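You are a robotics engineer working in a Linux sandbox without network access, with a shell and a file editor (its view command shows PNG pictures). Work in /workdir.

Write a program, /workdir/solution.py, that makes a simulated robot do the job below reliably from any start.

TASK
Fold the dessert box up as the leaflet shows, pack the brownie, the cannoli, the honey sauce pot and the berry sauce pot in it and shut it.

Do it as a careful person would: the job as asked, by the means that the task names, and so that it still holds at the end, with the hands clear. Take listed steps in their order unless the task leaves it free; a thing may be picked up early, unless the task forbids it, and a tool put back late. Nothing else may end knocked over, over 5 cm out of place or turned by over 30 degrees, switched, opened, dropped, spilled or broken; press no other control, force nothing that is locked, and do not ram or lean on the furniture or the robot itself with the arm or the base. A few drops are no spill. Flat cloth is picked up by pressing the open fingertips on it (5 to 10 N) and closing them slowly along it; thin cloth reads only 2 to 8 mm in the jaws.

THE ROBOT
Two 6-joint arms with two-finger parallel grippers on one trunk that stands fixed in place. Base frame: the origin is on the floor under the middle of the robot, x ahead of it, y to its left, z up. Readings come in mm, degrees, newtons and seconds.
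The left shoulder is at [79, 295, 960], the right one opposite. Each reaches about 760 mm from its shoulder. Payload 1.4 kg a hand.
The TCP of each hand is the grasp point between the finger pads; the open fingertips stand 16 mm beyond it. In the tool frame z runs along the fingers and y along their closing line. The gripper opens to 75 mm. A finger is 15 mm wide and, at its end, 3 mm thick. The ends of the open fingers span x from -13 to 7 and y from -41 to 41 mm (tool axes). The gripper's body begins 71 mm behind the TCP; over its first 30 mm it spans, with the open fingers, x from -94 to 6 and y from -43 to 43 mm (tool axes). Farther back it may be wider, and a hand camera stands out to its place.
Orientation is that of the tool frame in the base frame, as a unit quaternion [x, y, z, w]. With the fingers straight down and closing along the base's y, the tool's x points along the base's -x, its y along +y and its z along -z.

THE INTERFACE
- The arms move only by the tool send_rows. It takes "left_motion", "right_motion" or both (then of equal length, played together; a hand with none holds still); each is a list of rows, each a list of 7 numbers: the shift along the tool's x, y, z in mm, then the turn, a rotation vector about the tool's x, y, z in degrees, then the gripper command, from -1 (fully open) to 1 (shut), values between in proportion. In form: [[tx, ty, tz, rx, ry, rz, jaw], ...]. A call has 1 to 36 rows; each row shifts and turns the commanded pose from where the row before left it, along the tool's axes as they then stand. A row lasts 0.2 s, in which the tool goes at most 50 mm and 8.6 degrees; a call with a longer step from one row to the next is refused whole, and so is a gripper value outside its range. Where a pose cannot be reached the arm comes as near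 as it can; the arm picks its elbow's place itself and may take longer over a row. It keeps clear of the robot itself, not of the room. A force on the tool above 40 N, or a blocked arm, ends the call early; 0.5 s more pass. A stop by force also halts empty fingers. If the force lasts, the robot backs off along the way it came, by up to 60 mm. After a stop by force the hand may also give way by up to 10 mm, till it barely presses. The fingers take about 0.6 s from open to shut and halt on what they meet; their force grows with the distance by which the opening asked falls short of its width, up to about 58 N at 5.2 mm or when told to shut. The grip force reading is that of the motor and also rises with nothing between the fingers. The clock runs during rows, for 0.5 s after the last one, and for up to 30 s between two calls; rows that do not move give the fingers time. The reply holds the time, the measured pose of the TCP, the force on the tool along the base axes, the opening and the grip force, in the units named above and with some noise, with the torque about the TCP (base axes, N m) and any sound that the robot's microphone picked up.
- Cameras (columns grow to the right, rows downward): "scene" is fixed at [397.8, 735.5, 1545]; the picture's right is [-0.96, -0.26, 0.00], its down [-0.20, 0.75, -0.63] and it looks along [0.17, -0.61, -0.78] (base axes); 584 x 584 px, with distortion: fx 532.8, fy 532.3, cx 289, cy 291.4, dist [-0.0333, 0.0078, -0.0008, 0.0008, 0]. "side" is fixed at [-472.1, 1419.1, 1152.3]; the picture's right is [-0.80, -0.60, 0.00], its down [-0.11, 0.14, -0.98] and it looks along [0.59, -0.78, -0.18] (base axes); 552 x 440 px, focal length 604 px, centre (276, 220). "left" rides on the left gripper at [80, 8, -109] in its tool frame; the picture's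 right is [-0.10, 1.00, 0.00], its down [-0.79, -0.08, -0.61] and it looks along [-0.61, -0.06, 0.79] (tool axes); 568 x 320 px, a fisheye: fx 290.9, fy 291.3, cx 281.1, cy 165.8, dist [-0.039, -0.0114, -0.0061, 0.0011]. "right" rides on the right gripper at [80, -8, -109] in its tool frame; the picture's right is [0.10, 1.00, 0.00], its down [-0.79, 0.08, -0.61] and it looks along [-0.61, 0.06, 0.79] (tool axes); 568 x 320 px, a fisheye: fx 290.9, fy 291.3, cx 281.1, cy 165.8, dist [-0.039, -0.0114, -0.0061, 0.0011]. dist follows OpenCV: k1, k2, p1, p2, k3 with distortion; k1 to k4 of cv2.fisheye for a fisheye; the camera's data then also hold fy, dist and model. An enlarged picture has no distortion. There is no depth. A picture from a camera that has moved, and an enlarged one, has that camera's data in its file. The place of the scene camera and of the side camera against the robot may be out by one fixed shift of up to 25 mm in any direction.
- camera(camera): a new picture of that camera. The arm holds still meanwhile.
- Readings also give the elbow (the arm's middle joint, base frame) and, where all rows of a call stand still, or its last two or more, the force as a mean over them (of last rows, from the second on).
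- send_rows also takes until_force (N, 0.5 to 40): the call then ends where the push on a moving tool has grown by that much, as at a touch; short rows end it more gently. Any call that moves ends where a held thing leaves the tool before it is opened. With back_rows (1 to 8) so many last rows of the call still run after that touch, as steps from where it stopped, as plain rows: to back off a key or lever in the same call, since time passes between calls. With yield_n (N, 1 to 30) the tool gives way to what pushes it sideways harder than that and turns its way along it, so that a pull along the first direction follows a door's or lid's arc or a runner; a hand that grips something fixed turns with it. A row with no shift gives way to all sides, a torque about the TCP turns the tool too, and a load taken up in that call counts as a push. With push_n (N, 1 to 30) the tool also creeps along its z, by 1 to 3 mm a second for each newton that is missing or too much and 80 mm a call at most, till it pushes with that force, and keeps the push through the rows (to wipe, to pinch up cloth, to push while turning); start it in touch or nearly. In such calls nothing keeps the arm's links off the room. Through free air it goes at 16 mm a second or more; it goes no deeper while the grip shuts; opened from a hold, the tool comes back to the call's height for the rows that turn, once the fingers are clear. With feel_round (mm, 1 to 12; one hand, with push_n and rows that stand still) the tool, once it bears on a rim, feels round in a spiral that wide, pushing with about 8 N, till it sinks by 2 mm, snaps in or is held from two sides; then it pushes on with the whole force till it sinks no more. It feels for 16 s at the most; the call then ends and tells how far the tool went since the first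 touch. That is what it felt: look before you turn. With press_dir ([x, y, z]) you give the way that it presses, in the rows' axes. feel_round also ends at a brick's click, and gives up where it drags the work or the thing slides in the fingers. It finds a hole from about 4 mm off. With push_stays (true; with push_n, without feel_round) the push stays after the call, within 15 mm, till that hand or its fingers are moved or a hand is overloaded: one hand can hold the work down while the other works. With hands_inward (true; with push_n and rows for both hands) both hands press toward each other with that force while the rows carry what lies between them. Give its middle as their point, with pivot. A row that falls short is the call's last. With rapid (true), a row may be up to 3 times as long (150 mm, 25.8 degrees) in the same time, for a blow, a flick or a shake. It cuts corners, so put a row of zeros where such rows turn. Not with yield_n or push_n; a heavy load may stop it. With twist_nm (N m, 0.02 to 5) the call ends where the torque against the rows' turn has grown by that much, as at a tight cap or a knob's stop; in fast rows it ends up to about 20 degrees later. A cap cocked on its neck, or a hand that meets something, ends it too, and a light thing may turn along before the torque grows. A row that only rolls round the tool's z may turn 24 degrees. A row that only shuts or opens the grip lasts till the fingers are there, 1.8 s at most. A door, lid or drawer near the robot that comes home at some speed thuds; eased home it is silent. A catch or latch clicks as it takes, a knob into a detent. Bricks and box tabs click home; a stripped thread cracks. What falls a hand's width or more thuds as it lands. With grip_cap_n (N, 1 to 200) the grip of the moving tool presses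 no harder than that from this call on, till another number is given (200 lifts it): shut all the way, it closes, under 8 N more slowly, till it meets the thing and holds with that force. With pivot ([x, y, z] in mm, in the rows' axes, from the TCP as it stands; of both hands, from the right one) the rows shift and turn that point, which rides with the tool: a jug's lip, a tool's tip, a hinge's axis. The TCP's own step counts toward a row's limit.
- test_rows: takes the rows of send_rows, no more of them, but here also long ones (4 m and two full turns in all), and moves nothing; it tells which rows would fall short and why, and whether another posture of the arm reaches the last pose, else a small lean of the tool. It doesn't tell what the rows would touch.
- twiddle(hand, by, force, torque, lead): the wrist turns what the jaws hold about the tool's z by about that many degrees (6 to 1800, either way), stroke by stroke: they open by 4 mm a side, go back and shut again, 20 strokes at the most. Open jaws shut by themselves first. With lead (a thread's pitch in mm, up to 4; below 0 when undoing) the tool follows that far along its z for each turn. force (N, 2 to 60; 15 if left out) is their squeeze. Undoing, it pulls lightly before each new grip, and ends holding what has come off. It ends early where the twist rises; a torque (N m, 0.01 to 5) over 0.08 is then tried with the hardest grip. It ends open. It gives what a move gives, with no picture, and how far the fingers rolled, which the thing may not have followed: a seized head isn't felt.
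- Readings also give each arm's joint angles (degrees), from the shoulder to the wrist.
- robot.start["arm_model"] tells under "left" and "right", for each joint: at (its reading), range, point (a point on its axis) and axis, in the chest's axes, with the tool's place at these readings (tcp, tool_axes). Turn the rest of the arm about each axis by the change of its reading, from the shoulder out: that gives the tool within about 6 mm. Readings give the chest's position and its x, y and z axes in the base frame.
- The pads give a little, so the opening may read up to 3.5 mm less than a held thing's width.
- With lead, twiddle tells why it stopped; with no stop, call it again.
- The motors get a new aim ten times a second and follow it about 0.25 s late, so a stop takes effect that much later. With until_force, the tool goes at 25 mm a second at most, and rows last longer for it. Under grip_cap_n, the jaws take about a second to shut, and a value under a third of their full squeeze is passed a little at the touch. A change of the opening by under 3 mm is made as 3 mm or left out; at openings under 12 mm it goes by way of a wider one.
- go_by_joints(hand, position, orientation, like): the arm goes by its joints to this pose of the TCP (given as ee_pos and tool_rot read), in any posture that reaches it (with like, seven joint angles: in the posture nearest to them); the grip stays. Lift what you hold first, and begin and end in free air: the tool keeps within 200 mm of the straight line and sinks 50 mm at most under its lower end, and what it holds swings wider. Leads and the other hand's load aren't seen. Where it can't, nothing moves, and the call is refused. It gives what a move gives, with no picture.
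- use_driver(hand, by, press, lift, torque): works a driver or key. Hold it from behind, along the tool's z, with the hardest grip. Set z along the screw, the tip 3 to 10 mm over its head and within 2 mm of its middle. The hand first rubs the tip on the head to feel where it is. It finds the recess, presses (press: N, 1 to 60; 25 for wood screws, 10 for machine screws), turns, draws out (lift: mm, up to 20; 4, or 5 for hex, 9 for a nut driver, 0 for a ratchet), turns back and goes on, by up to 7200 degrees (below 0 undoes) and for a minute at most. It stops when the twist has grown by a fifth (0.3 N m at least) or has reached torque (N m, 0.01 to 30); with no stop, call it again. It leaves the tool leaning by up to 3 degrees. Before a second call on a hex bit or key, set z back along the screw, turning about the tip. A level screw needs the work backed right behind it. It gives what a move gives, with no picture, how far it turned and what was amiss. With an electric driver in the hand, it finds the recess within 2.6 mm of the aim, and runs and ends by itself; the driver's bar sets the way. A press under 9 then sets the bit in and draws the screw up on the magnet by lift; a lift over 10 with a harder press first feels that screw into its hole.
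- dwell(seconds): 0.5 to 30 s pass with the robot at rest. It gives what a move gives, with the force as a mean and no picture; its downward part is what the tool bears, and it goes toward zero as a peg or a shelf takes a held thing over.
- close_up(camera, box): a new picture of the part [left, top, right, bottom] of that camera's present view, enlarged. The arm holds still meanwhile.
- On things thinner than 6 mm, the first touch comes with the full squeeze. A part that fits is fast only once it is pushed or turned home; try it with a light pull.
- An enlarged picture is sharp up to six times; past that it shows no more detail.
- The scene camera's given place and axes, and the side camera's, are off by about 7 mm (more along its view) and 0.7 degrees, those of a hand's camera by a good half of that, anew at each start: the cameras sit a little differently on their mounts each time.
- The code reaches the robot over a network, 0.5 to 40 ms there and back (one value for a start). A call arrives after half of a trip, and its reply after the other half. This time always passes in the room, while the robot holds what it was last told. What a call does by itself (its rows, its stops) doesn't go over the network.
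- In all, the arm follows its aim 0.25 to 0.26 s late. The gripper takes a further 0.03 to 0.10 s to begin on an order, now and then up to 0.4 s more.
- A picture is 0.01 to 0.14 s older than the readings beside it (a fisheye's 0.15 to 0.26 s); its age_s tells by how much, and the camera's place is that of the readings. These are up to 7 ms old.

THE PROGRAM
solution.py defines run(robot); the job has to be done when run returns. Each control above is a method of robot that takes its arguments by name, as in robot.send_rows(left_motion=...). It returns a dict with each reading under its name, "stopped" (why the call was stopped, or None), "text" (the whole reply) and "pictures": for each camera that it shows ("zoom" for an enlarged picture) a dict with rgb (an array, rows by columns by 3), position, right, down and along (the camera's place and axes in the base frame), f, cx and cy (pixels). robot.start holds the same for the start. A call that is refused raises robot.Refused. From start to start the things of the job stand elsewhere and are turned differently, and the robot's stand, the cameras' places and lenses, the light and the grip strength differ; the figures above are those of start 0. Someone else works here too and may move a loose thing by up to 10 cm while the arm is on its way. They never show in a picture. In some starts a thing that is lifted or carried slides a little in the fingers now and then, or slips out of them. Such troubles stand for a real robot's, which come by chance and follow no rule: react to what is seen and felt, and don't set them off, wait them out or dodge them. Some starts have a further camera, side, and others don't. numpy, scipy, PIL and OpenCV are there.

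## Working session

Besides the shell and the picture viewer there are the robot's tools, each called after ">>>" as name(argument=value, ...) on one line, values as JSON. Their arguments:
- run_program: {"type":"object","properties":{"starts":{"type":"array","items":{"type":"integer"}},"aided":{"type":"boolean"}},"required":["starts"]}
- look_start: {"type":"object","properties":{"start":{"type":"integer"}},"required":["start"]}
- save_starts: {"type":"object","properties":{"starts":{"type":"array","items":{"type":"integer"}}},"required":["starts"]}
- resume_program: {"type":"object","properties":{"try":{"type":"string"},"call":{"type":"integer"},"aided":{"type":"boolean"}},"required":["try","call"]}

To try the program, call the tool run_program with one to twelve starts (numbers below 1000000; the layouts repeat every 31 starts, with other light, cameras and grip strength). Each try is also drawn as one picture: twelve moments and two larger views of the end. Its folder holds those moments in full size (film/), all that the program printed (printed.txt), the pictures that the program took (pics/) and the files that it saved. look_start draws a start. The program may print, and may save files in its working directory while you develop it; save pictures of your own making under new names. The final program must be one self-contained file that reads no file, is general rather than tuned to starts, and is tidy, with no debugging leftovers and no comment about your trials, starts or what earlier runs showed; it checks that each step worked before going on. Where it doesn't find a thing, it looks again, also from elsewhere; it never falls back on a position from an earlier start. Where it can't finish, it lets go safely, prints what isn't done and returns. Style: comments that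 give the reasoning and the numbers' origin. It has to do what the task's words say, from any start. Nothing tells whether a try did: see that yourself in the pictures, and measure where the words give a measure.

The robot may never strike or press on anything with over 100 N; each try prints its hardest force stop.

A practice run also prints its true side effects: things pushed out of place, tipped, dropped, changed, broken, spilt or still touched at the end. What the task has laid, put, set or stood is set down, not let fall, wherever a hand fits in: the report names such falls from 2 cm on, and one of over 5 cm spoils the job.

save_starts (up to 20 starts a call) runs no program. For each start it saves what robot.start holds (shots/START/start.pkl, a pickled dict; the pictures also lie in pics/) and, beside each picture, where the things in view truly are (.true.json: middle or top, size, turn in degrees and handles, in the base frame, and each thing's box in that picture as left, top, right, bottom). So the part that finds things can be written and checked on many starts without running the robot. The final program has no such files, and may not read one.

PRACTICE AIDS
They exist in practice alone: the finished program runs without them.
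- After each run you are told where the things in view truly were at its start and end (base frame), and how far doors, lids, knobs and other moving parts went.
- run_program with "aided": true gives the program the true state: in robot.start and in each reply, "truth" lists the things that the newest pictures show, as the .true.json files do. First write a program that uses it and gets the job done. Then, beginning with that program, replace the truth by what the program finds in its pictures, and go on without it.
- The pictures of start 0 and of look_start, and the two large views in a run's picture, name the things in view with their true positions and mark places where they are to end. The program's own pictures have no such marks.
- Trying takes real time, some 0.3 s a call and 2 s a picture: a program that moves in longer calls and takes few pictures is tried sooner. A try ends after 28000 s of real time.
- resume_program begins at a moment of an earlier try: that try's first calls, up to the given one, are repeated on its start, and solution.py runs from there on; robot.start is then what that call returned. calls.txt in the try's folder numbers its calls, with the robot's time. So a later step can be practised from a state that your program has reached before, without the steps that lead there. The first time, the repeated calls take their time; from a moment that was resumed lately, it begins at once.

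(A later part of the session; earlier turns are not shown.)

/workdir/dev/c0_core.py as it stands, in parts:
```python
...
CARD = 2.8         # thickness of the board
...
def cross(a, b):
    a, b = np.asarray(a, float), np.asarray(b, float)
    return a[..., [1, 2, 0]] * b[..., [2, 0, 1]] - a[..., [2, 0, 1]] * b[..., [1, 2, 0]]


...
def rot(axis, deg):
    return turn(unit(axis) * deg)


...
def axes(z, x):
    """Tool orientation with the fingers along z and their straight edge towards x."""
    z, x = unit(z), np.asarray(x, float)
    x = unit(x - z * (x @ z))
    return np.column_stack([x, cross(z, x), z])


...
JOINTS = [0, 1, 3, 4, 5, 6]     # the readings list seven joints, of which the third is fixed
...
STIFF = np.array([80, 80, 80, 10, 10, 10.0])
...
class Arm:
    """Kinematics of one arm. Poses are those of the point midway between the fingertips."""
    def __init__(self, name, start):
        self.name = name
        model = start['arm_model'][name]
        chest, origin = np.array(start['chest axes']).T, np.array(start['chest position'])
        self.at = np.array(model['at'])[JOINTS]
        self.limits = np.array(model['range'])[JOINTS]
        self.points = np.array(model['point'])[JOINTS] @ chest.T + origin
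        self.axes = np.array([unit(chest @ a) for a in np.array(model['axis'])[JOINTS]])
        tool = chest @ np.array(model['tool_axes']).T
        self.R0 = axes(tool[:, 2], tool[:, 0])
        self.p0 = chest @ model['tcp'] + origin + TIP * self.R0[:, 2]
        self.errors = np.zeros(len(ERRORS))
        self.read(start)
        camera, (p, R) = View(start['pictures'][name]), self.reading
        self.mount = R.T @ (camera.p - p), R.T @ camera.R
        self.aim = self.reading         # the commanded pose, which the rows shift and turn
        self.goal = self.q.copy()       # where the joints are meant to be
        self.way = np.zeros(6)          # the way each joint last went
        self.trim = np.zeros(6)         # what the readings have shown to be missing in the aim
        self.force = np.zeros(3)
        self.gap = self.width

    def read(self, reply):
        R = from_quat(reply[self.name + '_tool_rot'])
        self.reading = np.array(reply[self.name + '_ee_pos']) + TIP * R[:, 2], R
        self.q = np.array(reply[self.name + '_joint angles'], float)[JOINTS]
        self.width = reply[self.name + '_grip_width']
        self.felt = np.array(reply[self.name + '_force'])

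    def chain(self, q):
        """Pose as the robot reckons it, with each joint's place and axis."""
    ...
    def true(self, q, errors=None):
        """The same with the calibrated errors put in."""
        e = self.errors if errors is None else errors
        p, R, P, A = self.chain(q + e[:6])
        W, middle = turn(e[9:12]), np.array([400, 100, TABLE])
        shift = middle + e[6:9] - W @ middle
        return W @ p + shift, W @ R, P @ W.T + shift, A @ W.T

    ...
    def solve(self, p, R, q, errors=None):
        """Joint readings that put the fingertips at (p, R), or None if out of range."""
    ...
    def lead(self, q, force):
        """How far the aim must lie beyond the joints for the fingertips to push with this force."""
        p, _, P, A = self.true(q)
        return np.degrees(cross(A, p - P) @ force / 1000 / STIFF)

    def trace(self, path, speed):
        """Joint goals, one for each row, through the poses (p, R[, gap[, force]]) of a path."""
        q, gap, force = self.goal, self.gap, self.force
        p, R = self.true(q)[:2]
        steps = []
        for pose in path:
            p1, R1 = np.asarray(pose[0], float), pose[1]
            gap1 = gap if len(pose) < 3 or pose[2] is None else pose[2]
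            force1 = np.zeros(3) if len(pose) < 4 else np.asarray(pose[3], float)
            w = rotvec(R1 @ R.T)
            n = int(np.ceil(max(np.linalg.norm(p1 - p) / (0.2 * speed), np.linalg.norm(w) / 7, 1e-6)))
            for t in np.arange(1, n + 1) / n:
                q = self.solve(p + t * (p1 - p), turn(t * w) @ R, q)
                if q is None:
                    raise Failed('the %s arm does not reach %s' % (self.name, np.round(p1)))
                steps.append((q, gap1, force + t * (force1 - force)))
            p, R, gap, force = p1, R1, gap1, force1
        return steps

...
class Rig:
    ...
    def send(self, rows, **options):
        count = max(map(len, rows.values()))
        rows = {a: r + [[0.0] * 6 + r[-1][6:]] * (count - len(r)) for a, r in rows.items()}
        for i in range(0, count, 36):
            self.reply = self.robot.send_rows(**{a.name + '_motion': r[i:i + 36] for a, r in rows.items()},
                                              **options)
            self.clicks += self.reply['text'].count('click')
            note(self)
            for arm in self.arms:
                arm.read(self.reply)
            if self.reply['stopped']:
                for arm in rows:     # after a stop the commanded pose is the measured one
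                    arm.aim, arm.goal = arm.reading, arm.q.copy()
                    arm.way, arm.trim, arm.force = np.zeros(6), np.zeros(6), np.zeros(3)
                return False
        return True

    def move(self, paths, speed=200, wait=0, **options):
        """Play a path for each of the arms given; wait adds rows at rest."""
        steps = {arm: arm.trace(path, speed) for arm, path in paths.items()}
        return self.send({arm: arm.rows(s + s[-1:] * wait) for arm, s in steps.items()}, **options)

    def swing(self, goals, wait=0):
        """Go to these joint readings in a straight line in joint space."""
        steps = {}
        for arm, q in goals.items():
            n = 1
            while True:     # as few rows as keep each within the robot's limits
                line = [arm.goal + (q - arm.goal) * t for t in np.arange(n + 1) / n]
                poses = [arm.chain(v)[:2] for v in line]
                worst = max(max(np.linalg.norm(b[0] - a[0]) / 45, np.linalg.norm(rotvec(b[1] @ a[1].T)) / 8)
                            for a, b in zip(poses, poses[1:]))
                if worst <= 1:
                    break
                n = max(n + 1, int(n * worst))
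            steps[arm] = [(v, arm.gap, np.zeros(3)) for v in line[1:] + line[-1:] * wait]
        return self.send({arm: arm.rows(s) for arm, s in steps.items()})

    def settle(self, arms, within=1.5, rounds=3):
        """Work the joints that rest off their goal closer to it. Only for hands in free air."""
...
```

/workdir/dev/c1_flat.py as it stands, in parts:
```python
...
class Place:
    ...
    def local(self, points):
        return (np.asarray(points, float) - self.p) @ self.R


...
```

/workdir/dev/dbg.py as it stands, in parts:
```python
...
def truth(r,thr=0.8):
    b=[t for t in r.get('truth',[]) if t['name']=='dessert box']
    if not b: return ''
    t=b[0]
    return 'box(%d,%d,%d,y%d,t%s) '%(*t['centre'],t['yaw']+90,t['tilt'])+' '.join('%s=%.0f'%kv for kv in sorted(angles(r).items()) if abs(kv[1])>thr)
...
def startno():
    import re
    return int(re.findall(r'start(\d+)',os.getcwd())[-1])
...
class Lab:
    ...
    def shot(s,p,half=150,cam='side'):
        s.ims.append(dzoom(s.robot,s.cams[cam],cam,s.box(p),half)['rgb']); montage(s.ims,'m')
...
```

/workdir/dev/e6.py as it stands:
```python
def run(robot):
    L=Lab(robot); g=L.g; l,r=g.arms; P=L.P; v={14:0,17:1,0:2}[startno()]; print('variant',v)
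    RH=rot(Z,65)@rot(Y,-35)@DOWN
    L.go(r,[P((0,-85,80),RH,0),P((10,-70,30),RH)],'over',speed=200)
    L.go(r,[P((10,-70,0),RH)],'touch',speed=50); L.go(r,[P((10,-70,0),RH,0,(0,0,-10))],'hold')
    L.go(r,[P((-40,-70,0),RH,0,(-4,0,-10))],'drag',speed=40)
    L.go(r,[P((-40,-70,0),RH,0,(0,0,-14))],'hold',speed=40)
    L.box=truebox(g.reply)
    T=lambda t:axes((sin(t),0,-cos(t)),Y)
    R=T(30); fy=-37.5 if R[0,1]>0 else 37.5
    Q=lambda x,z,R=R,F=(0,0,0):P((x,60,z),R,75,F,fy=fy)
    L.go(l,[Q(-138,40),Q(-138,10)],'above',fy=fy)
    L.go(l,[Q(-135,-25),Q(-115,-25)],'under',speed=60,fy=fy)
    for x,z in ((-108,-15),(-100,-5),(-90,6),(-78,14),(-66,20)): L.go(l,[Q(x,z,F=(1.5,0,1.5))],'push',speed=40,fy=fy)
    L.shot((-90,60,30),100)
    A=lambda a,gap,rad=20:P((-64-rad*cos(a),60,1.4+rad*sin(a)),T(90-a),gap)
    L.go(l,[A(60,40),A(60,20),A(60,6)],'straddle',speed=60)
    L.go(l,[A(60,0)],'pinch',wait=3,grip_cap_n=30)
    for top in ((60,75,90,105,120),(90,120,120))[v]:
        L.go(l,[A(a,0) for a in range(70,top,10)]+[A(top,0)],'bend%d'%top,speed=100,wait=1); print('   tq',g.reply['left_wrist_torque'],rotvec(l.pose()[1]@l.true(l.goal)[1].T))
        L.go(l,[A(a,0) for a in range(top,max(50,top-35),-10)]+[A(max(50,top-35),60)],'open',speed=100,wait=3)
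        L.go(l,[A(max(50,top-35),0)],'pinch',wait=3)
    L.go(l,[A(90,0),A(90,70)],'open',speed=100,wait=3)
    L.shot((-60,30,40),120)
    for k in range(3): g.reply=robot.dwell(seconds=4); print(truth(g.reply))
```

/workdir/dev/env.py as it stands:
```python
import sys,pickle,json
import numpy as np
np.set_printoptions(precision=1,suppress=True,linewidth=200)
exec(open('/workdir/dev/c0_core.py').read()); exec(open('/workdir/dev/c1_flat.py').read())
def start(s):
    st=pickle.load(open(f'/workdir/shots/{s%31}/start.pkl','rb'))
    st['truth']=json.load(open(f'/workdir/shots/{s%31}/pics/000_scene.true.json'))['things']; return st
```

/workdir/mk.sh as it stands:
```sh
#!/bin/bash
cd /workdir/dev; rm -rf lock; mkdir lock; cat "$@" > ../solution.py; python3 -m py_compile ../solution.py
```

>>> run_program(starts=[14], aided=true)

```text
start 14: the program ran to its end; ended at 84 s after 36 calls; force stops 0; side effects: dessert box is still touched; picture: runs/014_start14/film.png
truly, at the start (base frame, mm): dessert box middle [472.0, 198.0, 741.0], turned -87.0 degrees; brownie middle [507.0, -161.0, 762.0], turned 66.0 degrees; dessert box inside top [476.0, 198.0, 743.0], turned -87.0 degrees; cannoli middle [432.0, -151.0, 763.0], turned 78.0 degrees; honey sauce pot middle [570.0, -215.0, 762.0], turned 74.0 degrees; berry sauce pot middle [647.0, -180.0, 762.0], turned 74.0 degrees; dessert box right front ear middle [383.0, 65.0, 741.0], turned to -0.0 degrees (shut 90.0, open 0.0); dessert box front wall middle [376.0, 194.0, 741.0], turned to 0.0 degrees (shut 90.0, open 0.0); dessert box right outer wall middle [479.0, 62.0, 741.0], turned to 0.0 degrees (shut 90.0, open 0.0); dessert box right wall top middle [480.0, 27.0, 741.0],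 turned to 0.0 degrees (shut 90.0, open 0.0); dessert box right inner wall middle [482.0, -9.0, 741.0], turned to 0.0 degrees (shut 90.0, open 0.0); dessert box left front ear middle [370.0, 322.0, 741.0], turned to -0.0 degrees (shut 90.0, open 0.0); dessert box right back ear middle [573.0, 74.0, 741.0], turned to 0.0 degrees (shut 90.0, open 0.0); dessert box back wall middle [568.0, 203.0, 741.0], turned to -0.0 degrees (shut 90.0, open 0.0); dessert box left outer wall middle [465.0, 334.0, 741.0], turned to 0.0 degrees (shut 90.0, open 0.0); dessert box left wall top middle [463.0, 370.0, 741.0], turned to 0.0 degrees (shut 90.0, open 0.0)
truly, at the end (base frame, mm): dessert box middle [474.0, 187.0, 741.0], turned -109.0 degrees; brownie middle [507.0, -161.0, 762.0], turned 66.0 degrees; dessert box inside top [478.0, 186.0, 743.0], turned -109.0 degrees; cannoli middle [432.0, -151.0, 763.0], turned 78.0 degrees; honey sauce pot middle [570.0, -215.0, 762.0], turned 74.0 degrees; berry sauce pot middle [647.0, -180.0, 762.0], turned 74.0 degrees; dessert box front wall middle [384.0, 219.0, 744.0], turned to 3.6 degrees (shut 90.0, open 0.0); dessert box right outer wall middle [430.0, 59.0, 742.0], turned to 0.6 degrees (shut 90.0, open 0.0); dessert box right wall top middle [418.0, 25.0, 742.0], turned to 0.0 degrees (shut 90.0, open 0.0); dessert box left front ear middle [427.0, 340.0, 743.0], turned to -0.0 degrees (shut 90.0, open 0.0); dessert box right back ear middle [522.0, 34.0, 742.0], turned to 1.3 degrees (shut 90.0, open 0.0); dessert box right front ear middle [343.0, 97.0, 744.0], turned to 1.1 degrees (shut 90.0, open 0.0); dessert box right inner wall middle [407.0, -9.0, 743.0], turned to 0.0 degrees (shut 90.0, open 0.0); dessert box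 back wall middle [566.0, 156.0, 741.0], turned to -0.0 degrees (shut 90.0, open 0.0); dessert box left outer wall middle [519.0, 316.0, 742.0], turned to 0.2 degrees (shut 90.0, open 0.0); dessert box left wall top middle [531.0, 350.0, 742.0], turned to 0.0 degrees (shut 90.0, open 0.0)
truly, parts that move: dessert box right front ear turns from 90 (shut) to 0 (open) degrees: -0 at the start, -0 to 4.9 on the way, 1.1 at the end; dessert box front wall turns from 90 (shut) to 0 (open) degrees: 0 at the start, 0 to 18.5 on the way, 3.6 at the end; dessert box right outer wall turns from 90 (shut) to 0 (open) degrees: 0 at the start, 0 to 6.3 on the way, 0.6 at the end; dessert box right wall top turns from 90 (shut) to 0 (open) degrees: 0 at the start, 0 to 0 on the way, 0 at the end; dessert box right inner wall turns from 90 (shut) to 0 (open) degrees: 0 at the start, 0 to 0 on the way, 0 at the end; dessert box left front ear turns from 90 (shut) to 0 (open) degrees: -0 at the start, -0 to -0 on the way, -0 at the end; dessert box right back ear turns from 90 (shut) to 0 (open) degrees: 0 at the start, 0 to 5.9 on the way, 1.3 at the end; dessert box back wall turns from 90 (shut) to 0 (open) degrees: -0 at the start, -0 to 0.9 on the way, -0 at the end
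=1 F=18 rO=6 rbe=6 rfe=5
25 straddle l [-78.5  62.7  14.5] e [-4.5  2.7 -4.2] F [1.6 0.7 3.2] w 6.0 box(475,187,741,y-19,t0) F=4 rbe=1 rfe=1 rw=1
26 pinch l [-78.5  62.7  14.5] e [-4.5  2.7 -4.2] F [1.2 2.  2.2] w 0.0 box(475,187,741,y-19,t0) F=4 rbe=1 rfe=1 rw=1
27 bend60 l [-78.5  62.2  14.5] e [-4.5  2.2 -4.2] F [-0.2  1.4  3.1] w 0.0 box(475,187,741,y-19,t0) F=4 rbe=1 rfe=1 rw=1
   tq [-0.01, 0.06, -0.06] [0.3 0.9 0.4]
29 open l [-82.9  64.   11.4] e [-6.   4.  -5.3] F [1.8 0.7 4.5] w 59.5 box(475,187,741,y-19,t0) F=4 rbe=1 rfe=1 rw=1
33 pinch l [-102.8   69.2   -0.5] e [-25.9   9.2 -17.2] F [-4.6 -1.1  8.2] w 2.9 box(475,187,741,y-19,t0) F=4 rbe=1 rfe=1 rw=1
34 bend75 l [-67.3  60.   19.7] e [ 1.8 -0.  -1. ] F [-4.2 -0.9  1. ] w 0.0 box(475,187,741,y-19,t0) F=4 rbe=1 rfe=1
   tq [0.02, -0.07, 0.06] [ 0.2 -0.4 -0.2]
37 open l [-83.4  63.3  10.3] e [-6.5  3.3 -6.4] F [1.8 0.4 2.5] w 59.7 box(475,187,741,y-19,t0) F=4 rbe=1 rfe=1 rw=1
41 pinch l [-102.9   68.6   -0.5] e [-26.    8.6 -17.2] F [-4.2 -0.9  5.6] w 3.0 box(475,187,741,y-19,t0) F=4 rbe=1 rfe=1 rw=1
43 bend90 l [-63.2  60.2  19.2] e [ 0.8  0.2 -2.2] F [-5.4  0.2  0.4] w 0.0 box(475,187,741,y-19,t0) F=4 rbe=1 rfe=1
   tq [0.05, -0.1, 0.07] [ 0.4 -0.1 -0.5]
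46 open l [-83.   63.6  11.6] e [-7.5  3.5 -6.2] F [1.3 0.6 3.1] w 59.5 box(475,187,741,y-19,t0) F=4 rbe=1 rfe=1 rw=1
49 pinch l [-86.4  65.2  10. ] e [-10.9   5.2  -7.8] F [0.6 1.2 3.6] w 0.0 box(475,187,741,y-19,t0) F=4 rbe=1 rfe=1 rw=1
52 bend105 l [-58.4  60.3  18.5] e [ 0.5  0.3 -2.2] F [-6.4 -0.   1.6] w 0.0 box(475,187,741,y-19,t0) F=4 rbe=1 rfe=1
   tq [0.07, -0.13, 0.04] [ 0.1 -0.3 -0.4]
55 open l [-72.   61.4  20.6] e [-1.1  1.4  0.4] F [ 4.8 -0.3 -3.4] w 60.1 box(475,187,741,y-19,t0) F=4 rbe=1 rfe=1
58 pinch l [-72.6  62.1  20.5] e [-1.7  2.1  0.3] F [ 5.  -0.1 -2.6] w 0.0 box(475,187,741,y-19,t0) F=4 rbe=1 rfe=1
62 bend120 l [-52.4  60.7  16.5] e [ 1.6  0.7 -2.2] F [-8.   1.   2.1] w 0.0 box(475,187,741,y-19,t0) F=4 rbe=1 rfe=1
   tq [0.07, -0.12, 0.01] [ 0.  -0.6 -0.4]
64 open l [-67.3  61.2  20.7] e [-1.6  1.2 -0.7] F [ 5.9 -0.8 -2.3] w 59.6 box(475,187,741,y-19,t0) F=4 rbe=1 rfe=1
68 pinch l [-68.   62.3  21. ] e [-2.2  2.3 -0.4] F [ 3.4 -0.7 -1.6] w 0.0 box(475,187,741,y-19,t0) F=4 rbe=1 rfe=1
70 open l [-64.2  60.2  19.1] e [-0.2  0.2 -2.3] F [-4.   0.2  1.9] w 70.0 box(475,187,741,y-19,t0) F=4 rbe=1 rfe=1
box(475,187,741,y-19,t0) F=4 rbe=1 rfe=1
box(475,187,741,y-19,t0) F=4 rbe=1 rfe=1
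box(474,187,741,y-19,t0) F=4 rbe=1 rfe=1
```

```bash
cd /workdir; head -16 runs/014_start14/printed.txt; python3 - <<'E'
exec(open('/workdir/dev/env.py').read())
L=pickle.load(open('runs/014_start14/log.pkl','rb'))
for e in L[2:15]:
    r=e['r']; print(r['time_s'],'goal-q L',e['goal']['left']-np.array(r['left_joint angles'])[JOINTS],'R',e['goal']['right']-np.array(r['right_joint angles'])[JOINTS], r['right_force'])
E
```

```text
variant 0
7 over r [  3.  -77.8  21.4] e [-7.  -7.8 -8.6] F [-7.8 -7.1  0.4] w 0.0 box(472,198,741,y3,t0) 
8 touch r [  9.7 -72.8   2.6] e [-0.3 -2.8  2.6] F [-0.1 -1.3  3. ] w 0.0 box(472,198,741,y3,t0) 
9 hold r [  8.  -73.7  -0.7] e [-2.  -3.7 -0.7] F [-1.4 -2.1 14.3] w 0.0 box(472,198,741,y3,t0) 
11 drag r [-37.5 -75.4  -0.4] e [ 2.5 -5.4 -0.4] F [8.8 2.9 8.7] w 0.0 box(441,196,741,y-1,t0) 
12 hold r [-36.3 -77.   -0.9] e [ 3.7 -7.  -0.9] F [ 3.8  1.9 11.2] w 0.0 box(441,196,741,y-1,t0) 
16 above l [-152.3   66.1    3.8] e [-13.5   6.8  -7.7] F [1.  1.5 2.9] w 75.0 box(441,196,741,y-1,t0) 
18 under l [-120.1   62.4  -27.7] e [-4.7  2.  -3.4] F [-3.7 -0.2  3.2] w 75.0 box(441,196,741,y-1,t0) 
18 push l [-112.    64.3  -16.7] e [-3.7  4.2 -2.1] F [-3.6  0.1 -7.3] w 75.0 box(443,196,742,y-2,t0) F=7
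19 push l [-109.8   65.7   -9.1] e [-9.3  5.1 -5. ] F [-4.1  0.5 -8.6] w 75.0 box(444,197,744,y-2,t1) F=12 rO=1 rbe=1
20 push l [-105.9   68.8   -0.8] e [-15.    8.   -8.5] F [-4.2 -0.1 -9.4] w 75.0 box(446,198,748,y-3,t4) F=14 rO=4 rbe=4 rfe=3
21 push l [-100.3   72.6    4.9] e [-21.   11.8 -11.5] F [-4.6  0.9 -9.7] w 75.0 box(451,198,752,y-5,t6) F=15 rO=6 rbe=5 rfe=4
22 push l [-92.9  74.9   8.5] e [-25.4  14.  -14.4] F [-8.9  2.5 -1.2] w 75.0 box(457,197,753,y-7,t6) B=1 F=18 rO=6 rbe=6 rfe=5
25 straddle l [-78.5  62.7  14.5] e [-4.5  2.7 -4.2] F [1.6 0.7 3.2] w 6.0 box(475,187,741,y-19,t0) F=4 rbe=1 rfe=1 rw=1
26 pinch l [-78.5  62.7  14.5] e [-4.5  2.7 -4.2] F [1.2 2.  2.2] w 0.0 box(475,187,741,y-19,t0) F=4 rbe=1 rfe=1 rw=1
27 bend60 l [-78.5  62.2  14.5] e [-4.5  2.2 -4.2] F [-0.2  1.4  3.1] w 0.0 box(475,187,741,y-19,t0) F=4 rbe=1 rfe=1 rw=1
8.2 goal-q L [ 0.  -0.6 -0.4  0.2 -1.4  0.4] R [ 0.   0.8 -0.8 -0.1 -0.9 -1.2] [0.0, -1.3, 3.0]
9.1 goal-q L [ 0.  -0.6 -0.4  0.2 -1.4  0.4] R [-0.1  0.6 -1.  -0.1 -1.1 -1.2] [-1.3, -2.2, 14.3]
11.0 goal-q L [ 0.  -0.6 -0.4  0.3 -1.4  0.4] R [ 0.2  0.4 -0.8  0.3 -1.2  0.3] [8.6, 3.4, 8.7]
11.8 goal-q L [ 0.  -0.6 -0.4  0.3 -1.4  0.4] R [ 0.3  0.4 -0.9  0.4 -1.5  0.3] [3.7, 2.1, 11.2]
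16.1 goal-q L [ 0.2 -0.6 -0.7 -1.7  0.  -1.4] R [ 0.2  0.4 -0.9  0.4 -1.7  0.3] [2.9, 1.6, 10.9]
17.6 goal-q L [-0.1 -0.5  0.  -0.9 -0.1  0.2] R [ 0.2  0.4 -0.9  0.5 -1.7  0.2] [2.7, 1.3, 10.9]
18.5 goal-q L [ 0.4 -0.2 -0.3 -0.4 -0.1  0.5] R [ 0.2  0.4 -1.   0.5 -1.8  0.2] [2.9, 1.3, 10.3]
19.4 goal-q L [ 0.  -0.4 -0.8 -0.7 -0.4  0.7] R [ 0.2  0.4 -1.   0.6 -1.8  0.2] [2.4, 0.5, 12.6]
20.3 goal-q L [ 0.  -0.7 -1.  -1.7 -0.7  0.7] R [ 0.2  0.5 -1.   0.9 -1.8  0.2] [2.0, 0.9, 12.6]
21.2 goal-q L [ 0.2 -0.7 -1.4 -2.6 -1.   0.9] R [ 0.2  0.5 -1.   1.3 -1.9  0.2] [2.3, 0.4, 11.6]
22.2 goal-q L [ 0.2 -0.9 -1.7 -3.  -1.3  0.9] R [ 0.2  0.5 -0.9  1.5 -2.8  0.2] [2.9, 0.7, 10.2]
24.8 goal-q L [ 0.1 -0.7 -0.3 -0.  -0.1 -0.3] R [ 0.5  0.5 -1.2  1.  -3.8  0.1] [2.8, 0.4, 10.3]
26.3 goal-q L [ 0.1 -0.7 -0.3 -0.  -0.1 -0.3] R [ 0.5  0.5 -1.2  1.  -3.8  0.1] [2.7, 0.1, 11.3]
```

View /workdir/runs/014_start14/m.png

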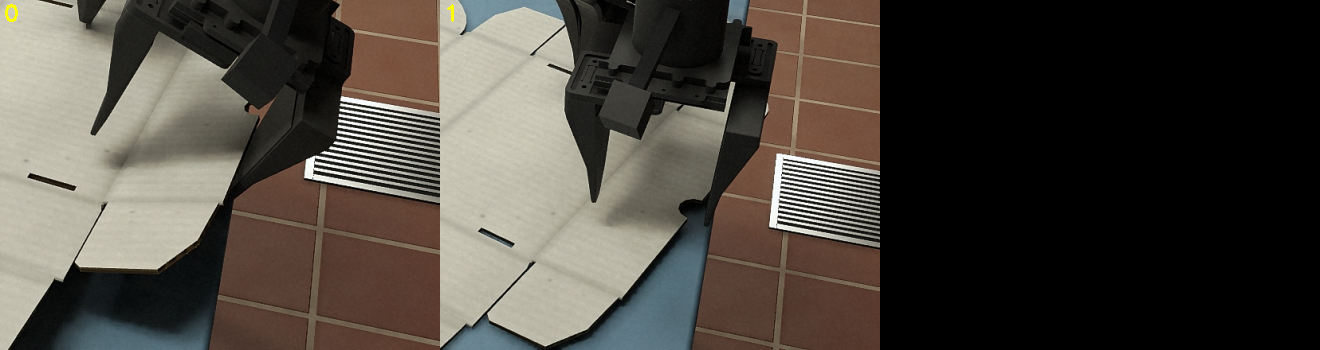

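```bash
cd /workdir; pip list 2>/dev/null | head -40
python3 - <<'E'
s=open('/workdir/dev/c0_core.py').read()
s=s.replace('''        """How far the aim must lie beyond the joints for the fingertips to push with this force."""
        p, _, P, A = self.true(q)
        return np.degrees(cross(A, p - P) @ force / 1000 / STIFF)''','''        """How far the aim must lie beyond the joints for the fingertips to exert this force (N) and
        moment (N mm)."""
        p, _, P, A = self.true(q)
        return np.degrees((cross(A, p - P) @ force[:3] + A @ force[3:]) / 1000 / STIFF)''')
s=s.replace("self.force = np.zeros(3)","self.force = np.zeros(6)")
s=s.replace("force1 = np.zeros(3) if len(pose) < 4 else np.asarray(pose[3], float)","force1 = np.r_[pose[3] if len(pose) > 3 else [], np.zeros(6)][:6]")
s=s.replace("np.zeros(6), np.zeros(6), np.zeros(3)","np.zeros(6), np.zeros(6), np.zeros(6)").replace("(v, arm.gap, np.zeros(3))","(v, arm.gap, np.zeros(6))")
s=s.replace("n = int(np.ceil(max(np.linalg.norm(p1 - p) / (0.2 * speed), np.linalg.norm(w) / 7, 1e-6)))","n = int(np.ceil(max(np.linalg.norm(p1 - p) / (0.2 * speed), np.linalg.norm(w) / min(7, speed / 12),\n                                np.linalg.norm((force1 - force)[:3]) / 5, 1e-6)))")
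open('/workdir/dev/c0_core.py','w').write(s)
E
cat > dev/e7.py <<'E'
def run(robot):
    L=Lab(robot); g=L.g; l,r=g.arms; P=L.P; v={19:0,25:1,21:2}[startno()]; print('variant',v)
    h,u,rad,tx,H,cap=[((-64,45,0),-X,65.5,Y,22,10),((-92,100,0),Y,61,-X,14,6),((0,175,0),Y,64.4,-X,18,8)][v]
    h=np.array(h,float); ax=cross(u,Z)   # rolling about ax lifts the edge
    def pose(a,gap,H=0,up=0,cmd=None,M=0,d=2):
        R=rot(ax,a); thumb=h-d*u+(CARD+up)*Z; mid=thumb+R@u*gap/2
        F=-H*Z; T=cross(thumb-mid,F)+M*ax
        return (L.box(mid),L.box.R@R@axes(-Z,tx),gap if cmd is None else cmd,np.r_[L.box.R@F,L.box.R@T])
    def rep(tag):
        p,R=l.pose(); y=R[:,1]*np.sign(R[:,1]@L.box.R@u); r=g.reply
        loc=lambda q:np.array([(L.box.local(q)-h)@u,L.box.local(q)[2]])
        print('%.0f'%r['time_s'],tag,'thumb',loc(p-y*l.width/2),'finger',loc(p+y*l.width/2),'w',l.width,r['left_grasp_force'],'F',l.felt@L.box.R,np.array(r['left_wrist_torque'])@L.box.R@ax*100,truth(r))
    g.move({l:[pose(-4,75,up=80),pose(-4,75,up=14)]},200); g.settle([l]); rep('above')
    g.move({l:[pose(-4,75,up=2),pose(-3.5,75,4)]},40,wait=1); rep('touch')
    g.move({l:[pose(-3,75,H)]},40,wait=1); rep('press')
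    g.move({l:[pose(-3,rad+2,H,cmd=0)]},40,wait=2,grip_cap_n=cap); rep('close')
    L.shot(h+u*35,70)
    for a in (5,12,20,28,35):
        g.move({l:[pose(a,rad+2,H,cmd=0,M=200)]},40); rep('roll%d'%a)
    L.shot(h+u*35,70)
    g.move({l:[pose(15,rad+2,H/2,cmd=0)]},80); rep('back')
    g.move({l:[pose(15,75,0),pose(15,75,0,60)]},80); rep('open')
    L.shot(h+u*35,70)
E
./mk.sh c0_core.py c1_flat.py dbg.py e7.py; for s in 19 25 21; do python3 dev/fake.py $s 2>&1 | tail -1; done
```

```text
fake ok 19 21 s 15 calls
fake ok 25 18 s 15 calls
fake ok 21 18 s 15 calls
```

>>> run_program(starts=[19,25,21], aided=true)

```text
start 19: the program ran to its end; ended at 22 s after 18 calls; force stops 0; side effects: none; picture: runs/015_start19/film.png
truly, at the start (base frame, mm): dessert box middle [414.0, 41.0, 741.0], turned -97.0 degrees; brownie middle [485.0, -306.0, 762.0], turned -39.0 degrees; dessert box inside top [418.0, 41.0, 743.0], turned -97.0 degrees; cannoli middle [516.0, -237.0, 763.0], turned -27.0 degrees; honey sauce pot middle [416.0, -352.0, 762.0], turned -31.0 degrees; berry sauce pot middle [429.0, -436.0, 762.0], turned -31.0 degrees; dessert box front wall middle [319.0, 53.0, 741.0], turned to 0.0 degrees (shut 90.0, open 0.0); dessert box right front ear middle [304.0, -75.0, 741.0], turned to -0.0 degrees (shut 90.0, open 0.0); dessert box left front ear middle [335.0, 181.0, 741.0], turned to -0.0 degrees (shut 90.0, open 0.0); dessert box right outer wall middle [398.0, -94.0, 741.0], turned to 0.0 degrees (shut 90.0, open 0.0); dessert box right wall top middle [394.0, -129.0, 741.0], turned to 0.0 degrees (shut 90.0, open 0.0); dessert box left outer wall middle [431.0, 176.0, 741.0], turned to 0.0 degrees (shut 90.0, open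 0.0); dessert box right inner wall middle [389.0, -164.0, 741.0], turned to 0.0 degrees (shut 90.0, open 0.0); dessert box back wall middle [510.0, 30.0, 741.0], turned to -0.0 degrees (shut 90.0, open 0.0); dessert box left wall top middle [435.0, 212.0, 741.0], turned to 0.0 degrees (shut 90.0, open 0.0); dessert box right back ear middle [493.0, -98.0, 741.0], turned to 0.0 degrees (shut 90.0, open 0.0)
truly, at the end (base frame, mm): dessert box middle [412.0, 44.0, 742.0], turned -95.0 degrees; brownie middle [485.0, -306.0, 762.0], turned -39.0 degrees; dessert box inside top [416.0, 44.0, 743.0], turned -95.0 degrees; cannoli middle [516.0, -237.0, 763.0], turned -27.0 degrees; honey sauce pot middle [416.0, -352.0, 762.0], turned -31.0 degrees; berry sauce pot middle [429.0, -436.0, 762.0], turned -31.0 degrees; dessert box front wall middle [317.0, 52.0, 745.0], turned to 6.2 degrees (shut 90.0, open 0.0); dessert box left front ear middle [329.0, 180.0, 745.0], turned to 0.1 degrees (shut 90.0, open 0.0); dessert box left outer wall middle [424.0, 180.0, 742.0], turned to 0.4 degrees (shut 90.0, open 0.0); dessert box left wall top middle [427.0, 215.0, 742.0], turned to 0.0 degrees (shut 90.0, open 0.0); dessert box right front ear middle [307.0, -76.0, 745.0], turned to 0.0 degrees (shut 90.0, open 0.0); dessert box left inner wall middle [430.0, 250.0, 742.0], turned to -0.0 degrees (shut 90.0, open 0.0); dessert box back wall middle [509.0, 36.0, 742.0], turned to -0.4 degrees (shut 90.0, open 0.0); dessert box left back ear middle [518.0, 164.0, 742.0], turned to 0.0 degrees (shut 90.0, open 0.0); dessert box right outer wall middle [401.0, -91.0, 742.0], turned to 0.2 degrees (shut 90.0, open 0.0); dessert box right wall top middle [398.0, -127.0, 742.0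], turned to -0.0 degrees (shut 90.0, open 0.0)
truly, parts that move: dessert box front wall turns from 90 (shut) to 0 (open) degrees: 0 at the start, 0 to 29.1 on the way, 6.2 at the end; dessert box right front ear turns from 90 (shut) to 0 (open) degrees: -0 at the start, -0 to -0 on the way, 0 at the end; dessert box left front ear turns from 90 (shut) to 0 (open) degrees: -0 at the start, -0 to 0.1 on the way, 0.1 at the end; dessert box right outer wall turns from 90 (shut) to 0 (open) degrees: 0 at the start, 0 to 0.3 on the way, 0.2 at the end; dessert box right wall top turns from 90 (shut) to 0 (open) degrees: 0 at the start, 0 to 0 on the way, -0 at the end; dessert box left outer wall turns from 90 (shut) to 0 (open) degrees: 0 at the start, 0 to 0.4 on the way, 0.4 at the end; dessert box right inner wall turns from 90 (shut) to 0 (open) degrees: 0 at the start, 0 to 0 on the way, 0 at the end; dessert box back wall turns from 90 (shut) to 0 (open) degrees: -0 at the start, -1.1 to -0 on the way, -0.4 at the end
variant 0
10 above thumb [-1.2 16.9] finger [73.6 11.9] w 75.0 0.1 F [ 1.5 -0.1 -3.2] -4.561939919190883 box(414,41,741,y-7,t0) 
11 touch thumb [ 7.1 -2.1] finger [82.  -4.5] w 75.0 0.0 F [-3.6  2.   5.3] 4.457661980185878 box(414,41,741,y-7,t0) 
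13 press thumb [ 9.5 -5.7] finger [84.5 -6.1] w 75.0 0.1 F [-2.5 -0.  20.7] -91.81931472902237 box(414,41,742,y-7,t0) 
14 close thumb [10.9 -5.5] finger [71.2 -6.2] w 60.3 1.0 F [-1.5  0.9 19.4] -62.06052158418284 box(413,41,742,y-7,t0) 
15 roll5 thumb [ 9.8 -4. ] finger [65.8  2.1] w 56.3 10.8 F [-4.5  1.6 20.1] -93.05559956747396 box(413,41,742,y-7,t0) F=7
16 roll12 thumb [ 8.6 -3.3] finger [63.5  9.2] w 56.3 11.3 F [-4.2  1.3 20. ] -95.78949933558764 box(413,41,742,y-7,t0) F=14
17 roll20 thumb [ 7.2 -1.9] finger [59.9 17.9] w 56.3 10.4 F [-4.3  2.  19.1] -89.46861439552427 box(413,41,742,y-7,t0) F=22
18 roll28 thumb [ 5.4 -1.4] finger [55.1 25.2] w 56.3 10.2 F [-5.6  2.  21.7] -81.2845064955834 box(413,41,742,y-7,t0) F=29
19 roll35 thumb [ 7.8 -3.1] finger [36.7 16.4] w 34.8 0.0 F [-5.1  2.1 18. ] -21.609868053698932 box(410,40,743,y-7,t2) B=-1 F=2
21 back thumb [36.2  0.6] finger [50.2  5. ] w 14.7 0.1 F [ 5.  -2.5  4.8] 13.024969314742332 box(386,46,742,y-6,t1) B=-1 F=4
22 open thumb [-2.5 61. ] finger [70. 80.] w 75.0 0.0 F [ 0.3 -0.1 -3.6] -6.285702131263091 box(412,44,742,y-5,t0) F=6

start 25: the program ran to its end; ended at 19 s after 17 calls; force stops 0; side effects: none; picture: runs/015_start25/film.png
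truly, at the start (base frame, mm): dessert box middle [365.0, 120.0, 741.0], turned -97.0 degrees; brownie middle [402.0, -265.0, 762.0], turned 85.0 degrees; dessert box inside top [369.0, 119.0, 743.0], turned -97.0 degrees; cannoli middle [328.0, -278.0, 763.0], turned 97.0 degrees; honey sauce pot middle [479.0, -297.0, 762.0], turned 93.0 degrees; berry sauce pot middle [541.0, -239.0, 762.0], turned 93.0 degrees; dessert board middle [438.0, -273.0, 746.0], turned 93.0 degrees; dessert box right front ear middle [255.0, 3.0, 741.0], turned to -0.0 degrees (shut 90.0, open 0.0); dessert box front wall middle [269.0, 131.0, 741.0], turned to 0.0 degrees (shut 90.0, open 0.0); dessert box right outer wall middle [349.0, -15.0, 741.0], turned to 0.0 degrees (shut 90.0, open 0.0); dessert box right wall top middle [345.0, -51.0, 741.0], turned to 0.0 degrees (shut 90.0, open 0.0); dessert box right inner wall middle [341.0, -86.0, 741.0], turned to 0.0 degrees (shut 90.0, open 0.0); dessert box right back ear middle [445.0, -19.0, 741.0], turned to 0.0 degrees (shut 90.0, open 0.0); dessert box left front ear middle [285.0, 258.0, 741.0], turned to -0.0 degrees (shut 90.0, open 0.0); dessert box back wall middle [461.0, 109.0, 741.0], turned to -0.0 degrees (shut 90.0, open 0.0); dessert box left outer wall middle [380.0, 255.0, 741.0], turned to 0.0 degrees (shut 90.0, open 0.0)
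truly, at the end (base frame, mm): dessert box middle [366.0, 119.0, 742.0], turned -96.0 degrees; brownie middle [402.0, -265.0, 762.0], turned 85.0 degrees; dessert box inside top [370.0, 119.0, 743.0], turned -96.0 degrees; cannoli middle [328.0, -278.0, 763.0], turned 97.0 degrees; honey sauce pot middle [479.0, -297.0, 762.0], turned 93.0 degrees; berry sauce pot middle [541.0, -239.0, 762.0], turned 93.0 degrees; dessert box left front ear middle [285.0, 256.0, 748.0], turned to 13.9 degrees (shut 90.0, open 0.0); dessert box left outer wall middle [380.0, 254.0, 742.0], turned to 0.0 degrees (shut 90.0, open 0.0); dessert box left wall top middle [384.0, 290.0, 742.0], turned to 0.0 degrees (shut 90.0, open 0.0); dessert box left inner wall middle [387.0, 325.0, 742.0], turned to 0.0 degrees (shut 90.0, open 0.0); dessert box front wall middle [271.0, 129.0, 742.0], turned to -0.0 degrees (shut 90.0, open 0.0); dessert box left back ear middle [474.0, 238.0, 742.0], turned to 0.0 degrees (shut 90.0, open 0.0); dessert box back wall middle [463.0, 109.0, 742.0], turned to -0.0 degrees (shut 90.0, open 0.0); dessert box right front ear middle [259.0, 1.0, 742.0], turned to 0.0 degrees (shut 90.0, open 0.0); dessert box right outer wall middle [353.0, -16.0, 742.0], turned to 0.0 degrees (shut 90.0, open 0.0); dessert box left lid wing middle [570.0, 215.0, 742.0], turned to 0.0 degrees (shut 90.0, open 0.0)
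truly, parts that move: dessert box right front ear turns from 90 (shut) to 0 (open) degrees: -0 at the start, -0 to -0 on the way, 0 at the end; dessert box front wall turns from 90 (shut) to 0 (open) degrees: 0 at the start, 0 to 0 on the way, -0 at the end; dessert box right outer wall turns from 90 (shut) to 0 (open) degrees: 0 at the start, 0 to 0 on the way, 0 at the end; dessert box right wall top turns from 90 (shut) to 0 (open) degrees: 0 at the start, 0 to 0 on the way, 0 at the end; dessert box right inner wall turns from 90 (shut) to 0 (open) degrees: 0 at the start, 0 to 0 on the way, 0 at the end; dessert box right back ear turns from 90 (shut) to 0 (open) degrees: 0 at the start, 0 to 0 on the way, 0 at the end; dessert box left front ear turns from 90 (shut) to 0 (open) degrees: -0 at the start, -0 to 38.3 on the way, 13.9 at the end; dessert box back wall turns from 90 (shut) to 0 (open) degrees: -0 at the start, -0 to -0 on the way, -0 at the end
variant 1
6 above thumb [-1.7 16.5] finger [73.1 11.4] w 74.9 0.0 F [-4.5  0.6  1.4] -5.8509989708429275 box(365,120,741,y-7,t0) 
7 touch thumb [-0.7  2.4] finger [74.1 -1. ] w 74.9 0.0 F [ 0.5 -1.6  9.8] 22.950430831155554 box(365,120,741,y-7,t0) 
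8 press thumb [0.8 1.3] finger [75.3 -1. ] w 74.5 0.0 F [ 1.4 -1.2 21.6] 1.9323180900822172 box(365,120,742,y-7,t0) 
10 close thumb [1.9 1.3] finger [63.8 -0.9] w 62.0 0.4 F [ 1.9  3.6 23.3] -74.96362155552004 box(365,122,742,y-7,t0) 
11 roll5 thumb [3.8 1.5] finger [62.7  7.9] w 59.3 7.9 F [-1.5  0.3  7.6] -37.995675257980814 box(365,121,742,y-7,t0) lfe=9
12 roll12 thumb [3.9 1.8] finger [61.3 15. ] w 58.9 6.4 F [-3.4  1.3 15.2] -57.097790825976226 box(365,121,742,y-7,t0) lfe=16
13 roll20 thumb [3.7 2.4] finger [58.3 23.4] w 58.5 5.1 F [-2.9  1.7 16.9] -50.045689825481965 box(365,121,742,y-7,t0) lfe=24
15 roll28 thumb [5.  3.6] finger [52.9 30.6] w 55.0 4.4 F [-4.1  2.6 15. ] -43.585344137613305 box(365,121,742,y-7,t0) lfe=32
16 roll35 thumb [3.9 3.7] finger [48.5 35.9] w 55.0 5.0 F [-3.6  3.5 15.4] -37.50819788436022 box(365,121,742,y-7,t0) lfe=38
17 back thumb [7.3 2.9] finger [59.9 18.7] w 55.0 3.6 F [ 3.9 -1.   2.4] -4.33579263678073 box(366,122,742,y-6,t0) lfe=19
19 open thumb [-3.2 62.9] finger [69.3 81.7] w 74.9 0.0 F [-2.  -0.2 -3.1] 6.42516287906838 box(366,119,742,y-6,t0) lfe=14

start 21: the program ran to its end; ended at 20 s after 18 calls; force stops 0; side effects: none; picture: runs/015_start21/film.png
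truly, at the start (base frame, mm): dessert box middle [386.0, 152.0, 741.0], turned -87.0 degrees; brownie middle [471.0, -182.0, 762.0], turned -103.0 degrees; dessert box inside top [390.0, 152.0, 743.0], turned -87.0 degrees; cannoli middle [546.0, -178.0, 763.0], turned -91.0 degrees; honey sauce pot middle [399.0, -141.0, 762.0], turned -95.0 degrees; berry sauce pot middle [329.0, -190.0, 762.0], turned -95.0 degrees; dessert box front wall middle [290.0, 147.0, 741.0], turned to 0.0 degrees (shut 90.0, open 0.0); dessert box right front ear middle [297.0, 19.0, 741.0], turned to -0.0 degrees (shut 90.0, open 0.0); dessert box right outer wall middle [392.0, 16.0, 741.0], turned to 0.0 degrees (shut 90.0, open 0.0); dessert box left front ear middle [284.0, 276.0, 741.0], turned to -0.0 degrees (shut 90.0, open 0.0); dessert box left outer wall middle [379.0, 288.0, 741.0], turned to 0.0 degrees (shut 90.0, open 0.0); dessert box right wall top middle [394.0, -20.0, 741.0], turned to 0.0 degrees (shut 90.0, open 0.0); dessert box back wall middle [482.0, 157.0, 741.0], turned to -0.0 degrees (shut 90.0, open 0.0); dessert box left wall top middle [378.0, 324.0, 741.0], turned to 0.0 degrees (shut 90.0, open 0.0); dessert box right inner wall middle [396.0, -55.0, 741.0], turned to 0.0 degrees (shut 90.0, open 0.0); dessert box right back ear middle [487.0, 28.0, 741.0], turned to 0.0 degrees (shut 90.0, open 0.0)
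truly, at the end (base frame, mm): dessert box middle [386.0, 151.0, 742.0], turned -87.0 degrees; brownie middle [471.0, -182.0, 762.0], turned -103.0 degrees; dessert box inside top [390.0, 151.0, 743.0], turned -87.0 degrees; cannoli middle [546.0, -178.0, 763.0], turned -91.0 degrees; honey sauce pot middle [399.0, -141.0, 762.0], turned -95.0 degrees; berry sauce pot middle [329.0, -190.0, 762.0], turned -95.0 degrees; dessert box left inner wall middle [377.0, 357.0, 749.0], turned to 13.4 degrees (shut 90.0, open 0.0); dessert box left wall top middle [378.0, 323.0, 741.0], turned to -0.0 degrees (shut 90.0, open 0.0); dessert box left outer wall middle [380.0, 287.0, 742.0], turned to 0.0 degrees (shut 90.0, open 0.0); dessert box left back ear middle [476.0, 284.0, 742.0], turned to 0.0 degrees (shut 90.0, open 0.0); dessert box left front ear middle [285.0, 275.0, 742.0], turned to 0.0 degrees (shut 90.0, open 0.0); dessert box left lid wing middle [573.0, 276.0, 742.0], turned to 0.0 degrees (shut 90.0, open 0.0); dessert box back wall middle [483.0, 156.0, 742.0], turned to 0.0 degrees (shut 90.0, open 0.0); dessert box front wall middle [290.0, 147.0, 742.0], turned to -0.0 degrees (shut 90.0, open 0.0); dessert box lid middle [578.0, 160.0, 741.0], turned to -0.0 degrees (shut 90.0, open 0.0); dessert box right outer wall middle [393.0, 15.0, 742.0], turned to 0.0 degrees (shut 90.0, open 0.0)
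truly, parts that move: dessert box front wall turns from 90 (shut) to 0 (open) degrees: 0 at the start, 0 to 0 on the way, -0 at the end; dessert box right front ear turns from 90 (shut) to 0 (open) degrees: -0 at the start, -0 to -0 on the way, -0 at the end; dessert box right outer wall turns from 90 (shut) to 0 (open) degrees: 0 at the start, 0 to 0 on the way, 0 at the end; dessert box left front ear turns from 90 (shut) to 0 (open) degrees: -0 at the start, -0 to -0 on the way, 0 at the end; dessert box left outer wall turns from 90 (shut) to 0 (open) degrees: 0 at the start, -0.1 to 0 on the way, 0 at the end; dessert box right wall top turns from 90 (shut) to 0 (open) degrees: 0 at the start, 0 to 0 on the way, 0 at the end; dessert box back wall turns from 90 (shut) to 0 (open) degrees: -0 at the start, -0 to -0 on the way, 0 at the end; dessert box left wall top turns from 90 (shut) to 0 (open) degrees: 0 at the start, 0 to 2.5 on the way, -0 at the end
variant 2
7 above thumb [-3.8 14.9] finger [71.   9.4] w 75.0 0.1 F [-4.9 -0.5  0.9] 5.67776147106978 box(386,152,741,y3,t0) 
8 touch thumb [-2.3  1.3] finger [72.5 -2.3] w 74.8 0.0 F [ 3.5 -0.2  8.4] 19.601992635252227 box(386,152,741,y3,t0) 
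10 press thumb [-0.3 -3. ] finger [74.3 -4.5] w 74.6 0.1 F [ 2.4 -1.9 20.3] -4.522124067586375 box(386,152,741,y3,t0) 
11 close thumb [ 2.4 -1.2] finger [67.4 -2.4] w 65.0 6.2 F [ 3.   0.  11.9] -50.30207479756794 box(385,154,742,y3,t0) 
12 roll5 thumb [ 2.1 -0.6] finger [66.6  6.2] w 64.8 5.1 F [ 2.8  1.8 13.5] -69.5900516953625 box(385,154,742,y3,t0) lI=7 lT=1
14 roll12 thumb [5.8 0.2] finger [63.8 13.9] w 59.6 6.7 F [ 4.   1.  10.4] -47.35852214954716 box(386,154,742,y3,t0) lI=12 lT=2
15 roll20 thumb [ 4.2 -0.7] finger [59.9 20.5] w 59.6 6.5 F [-5.   2.3 17.4] -67.53621030347178 box(386,154,742,y3,t0) lI=21 lT=2
16 roll28 thumb [ 4.  -0.4] finger [56.3 27.8] w 59.5 6.3 F [-3.8  2.3 17.1] -60.44113164770386 box(386,154,742,y3,t0) lI=28 lT=2
17 roll35 thumb [ 3.7 -0.6] finger [52.3 33.7] w 59.5 6.4 F [-5.6  2.9 18.4] -48.82392892434959 box(386,154,742,y3,t0) lI=35 lT=2
19 back thumb [7.  1.7] finger [63.8 18.8] w 59.3 5.1 F [5.1 0.  4.6] -12.615832258108853 box(386,154,742,y3,t0) lI=18
20 open thumb [-1.3 61.3] finger [71.1 81. ] w 75.0 0.1 F [-0.3 -1.3 -3.3] 8.359634337875837 box(386,151,742,y3,t0) lI=13
```

```bash
cd /workdir
python3 - <<'E'
exec(open('/workdir/dev/env.py').read())
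rows=[]
for s in (19,25,21):
    L=pickle.load(open(f'runs/015_start{s}/log.pkl','rb')); a=Arm('left',start(s))
    for e in L[1:]:
        r=e['r']; q=np.array(r['left_joint angles'])[JOINTS]
        qa=a.solve(*e['aim']['left'],q); p,R,P,A=a.chain(q); tcp=p-16*R[:,2]
        tau=-(cross(A,tcp-P)@r['left_force']/1000+A@r['left_wrist_torque'])
        rows.append((qa-q,tau))
        if s==19: print(r['time_s'],'aim-q',qa-q,'goal-q',e['goal']['left']-q,'tau',np.round(tau*10))
D=np.array([r[0] for r in rows]); T=np.array([r[1] for r in rows])
np.set_printoptions(precision=2)
for j in range(6):
    k=np.polyfit(np.radians(D[:,j]),T[:,j],1); print(j,k,np.std(T[:,j]-np.polyval(k,np.radians(D[:,j]))),np.std(T[:,j]))
E
```

```text
7.3 aim-q [ 0.1  1.2 -0.2 -2.7  1.2 -1. ] goal-q [-0.2 -0.4 -1.1 -1.5  0.2 -0. ] tau [ 3.  8.  6.  0. -1. -0.]
8.1 aim-q [-0.1 -1.8 -1.  -1.4  1.1 -0.8] goal-q [ 0.2 -0.2 -0.   1.  -0.1  0.2] tau [-1. -9. -3.  1.  3. -1.]
8.8 aim-q [ 0.2 -1.8 -0.9  1.7  1.1  0.9] goal-q [-0.1 -0.1  0.1  0.5 -0.1 -0.1] tau [  3. -10.  -5.   2.   0.   1.]
9.7 aim-q [ 0.2 -1.8 -0.9  1.4  1.1  0.7] goal-q [-0.1  0.   0.1 -0.2  0.  -0.2] tau [ 2. -6.  1.  4.  0.  1.]
11.0 aim-q [-0.3  2.1 -1.2  0.7 -2.2 -0.9] goal-q [-0.  -0.4 -0.8 -0.8  0.2  0. ] tau [ -0.   7.  -9. -11.  -1.  -2.]
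12.6 aim-q [-0.4  5.2  1.9  1.2 -8.4 -0.7] goal-q [-0.2 -1.4 -0.1 -1.5  0.6 -0. ] tau [ -4.  63.  30.  -2. -11.  -1.]
13.7 aim-q [-0.4  5.2  1.8  1.4 -8.2 -0.6] goal-q [-0.1 -1.4 -0.1 -1.   0.5  0.1] tau [  0.  58.  27.  -3. -11.  -0.]
14.9 aim-q [-0.5  5.5  1.4  0.  -7.7 -1.4] goal-q [-0.2 -1.2 -0.4 -0.1 -0.3  0.1] tau [ -4.  59.  18. -11.  -8.  -2.]
16.0 aim-q [-0.6  5.5  1.2 -2.9 -6.5 -2.1] goal-q [-0.4 -1.2 -0.4  0.1 -0.7  0.1] tau [ -4.  60.  18. -15.  -7.  -3.]
17.1 aim-q [-0.4  5.9  0.6 -6.3 -4.7 -2.6] goal-q [-0.2 -0.8 -0.7  0.5 -0.6  0.3] tau [ -2.  57.  12. -20.  -5.  -4.]
18.3 aim-q [-0.5  6.   0.3 -9.9 -3.7 -3.4] goal-q [-0.3 -0.8 -0.7  0.7 -1.   0.2] tau [ -4.  63.   8. -31.  -3.  -7.]
19.4 aim-q [ -0.1   5.4  -0.  -11.1  -2.5  -3.5] goal-q [ 0.1 -1.3 -0.7  2.8 -0.8  0.7] tau [ -3.  48.  -0. -33.   1.  -7.]
20.6 aim-q [ 0.3  0.   0.5 -4.   0.6  1.3] goal-q [ 0.  -0.9 -1.7  0.4  1.4  1. ] tau [ 1. 25. 27.  9. -1.  2.]
22.5 aim-q [ 0.4 -1.6 -1.4  2.1  1.1  0.6] goal-q [ 0.1  0.  -0.4  0.9  0.2 -0.4] tau [ 0. -9. -3.  4.  1.  1.]
0 [41.3  -0.01] 0.2853627486984079 0.3969613484670874
1 [52.23  0.63] 1.0582629713754816 2.5506408060060606
2 [75.93  0.48] 0.606234559952609 1.5160976897178284
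3 [10.42 -0.16] 0.8922668056489715 1.0670888171038244
4 [ 6.77 -0.07] 0.25815835164936785 0.4418799880876422
5 [ 9.05 -0.01] 0.07055788107894412 0.2490555585689322
```

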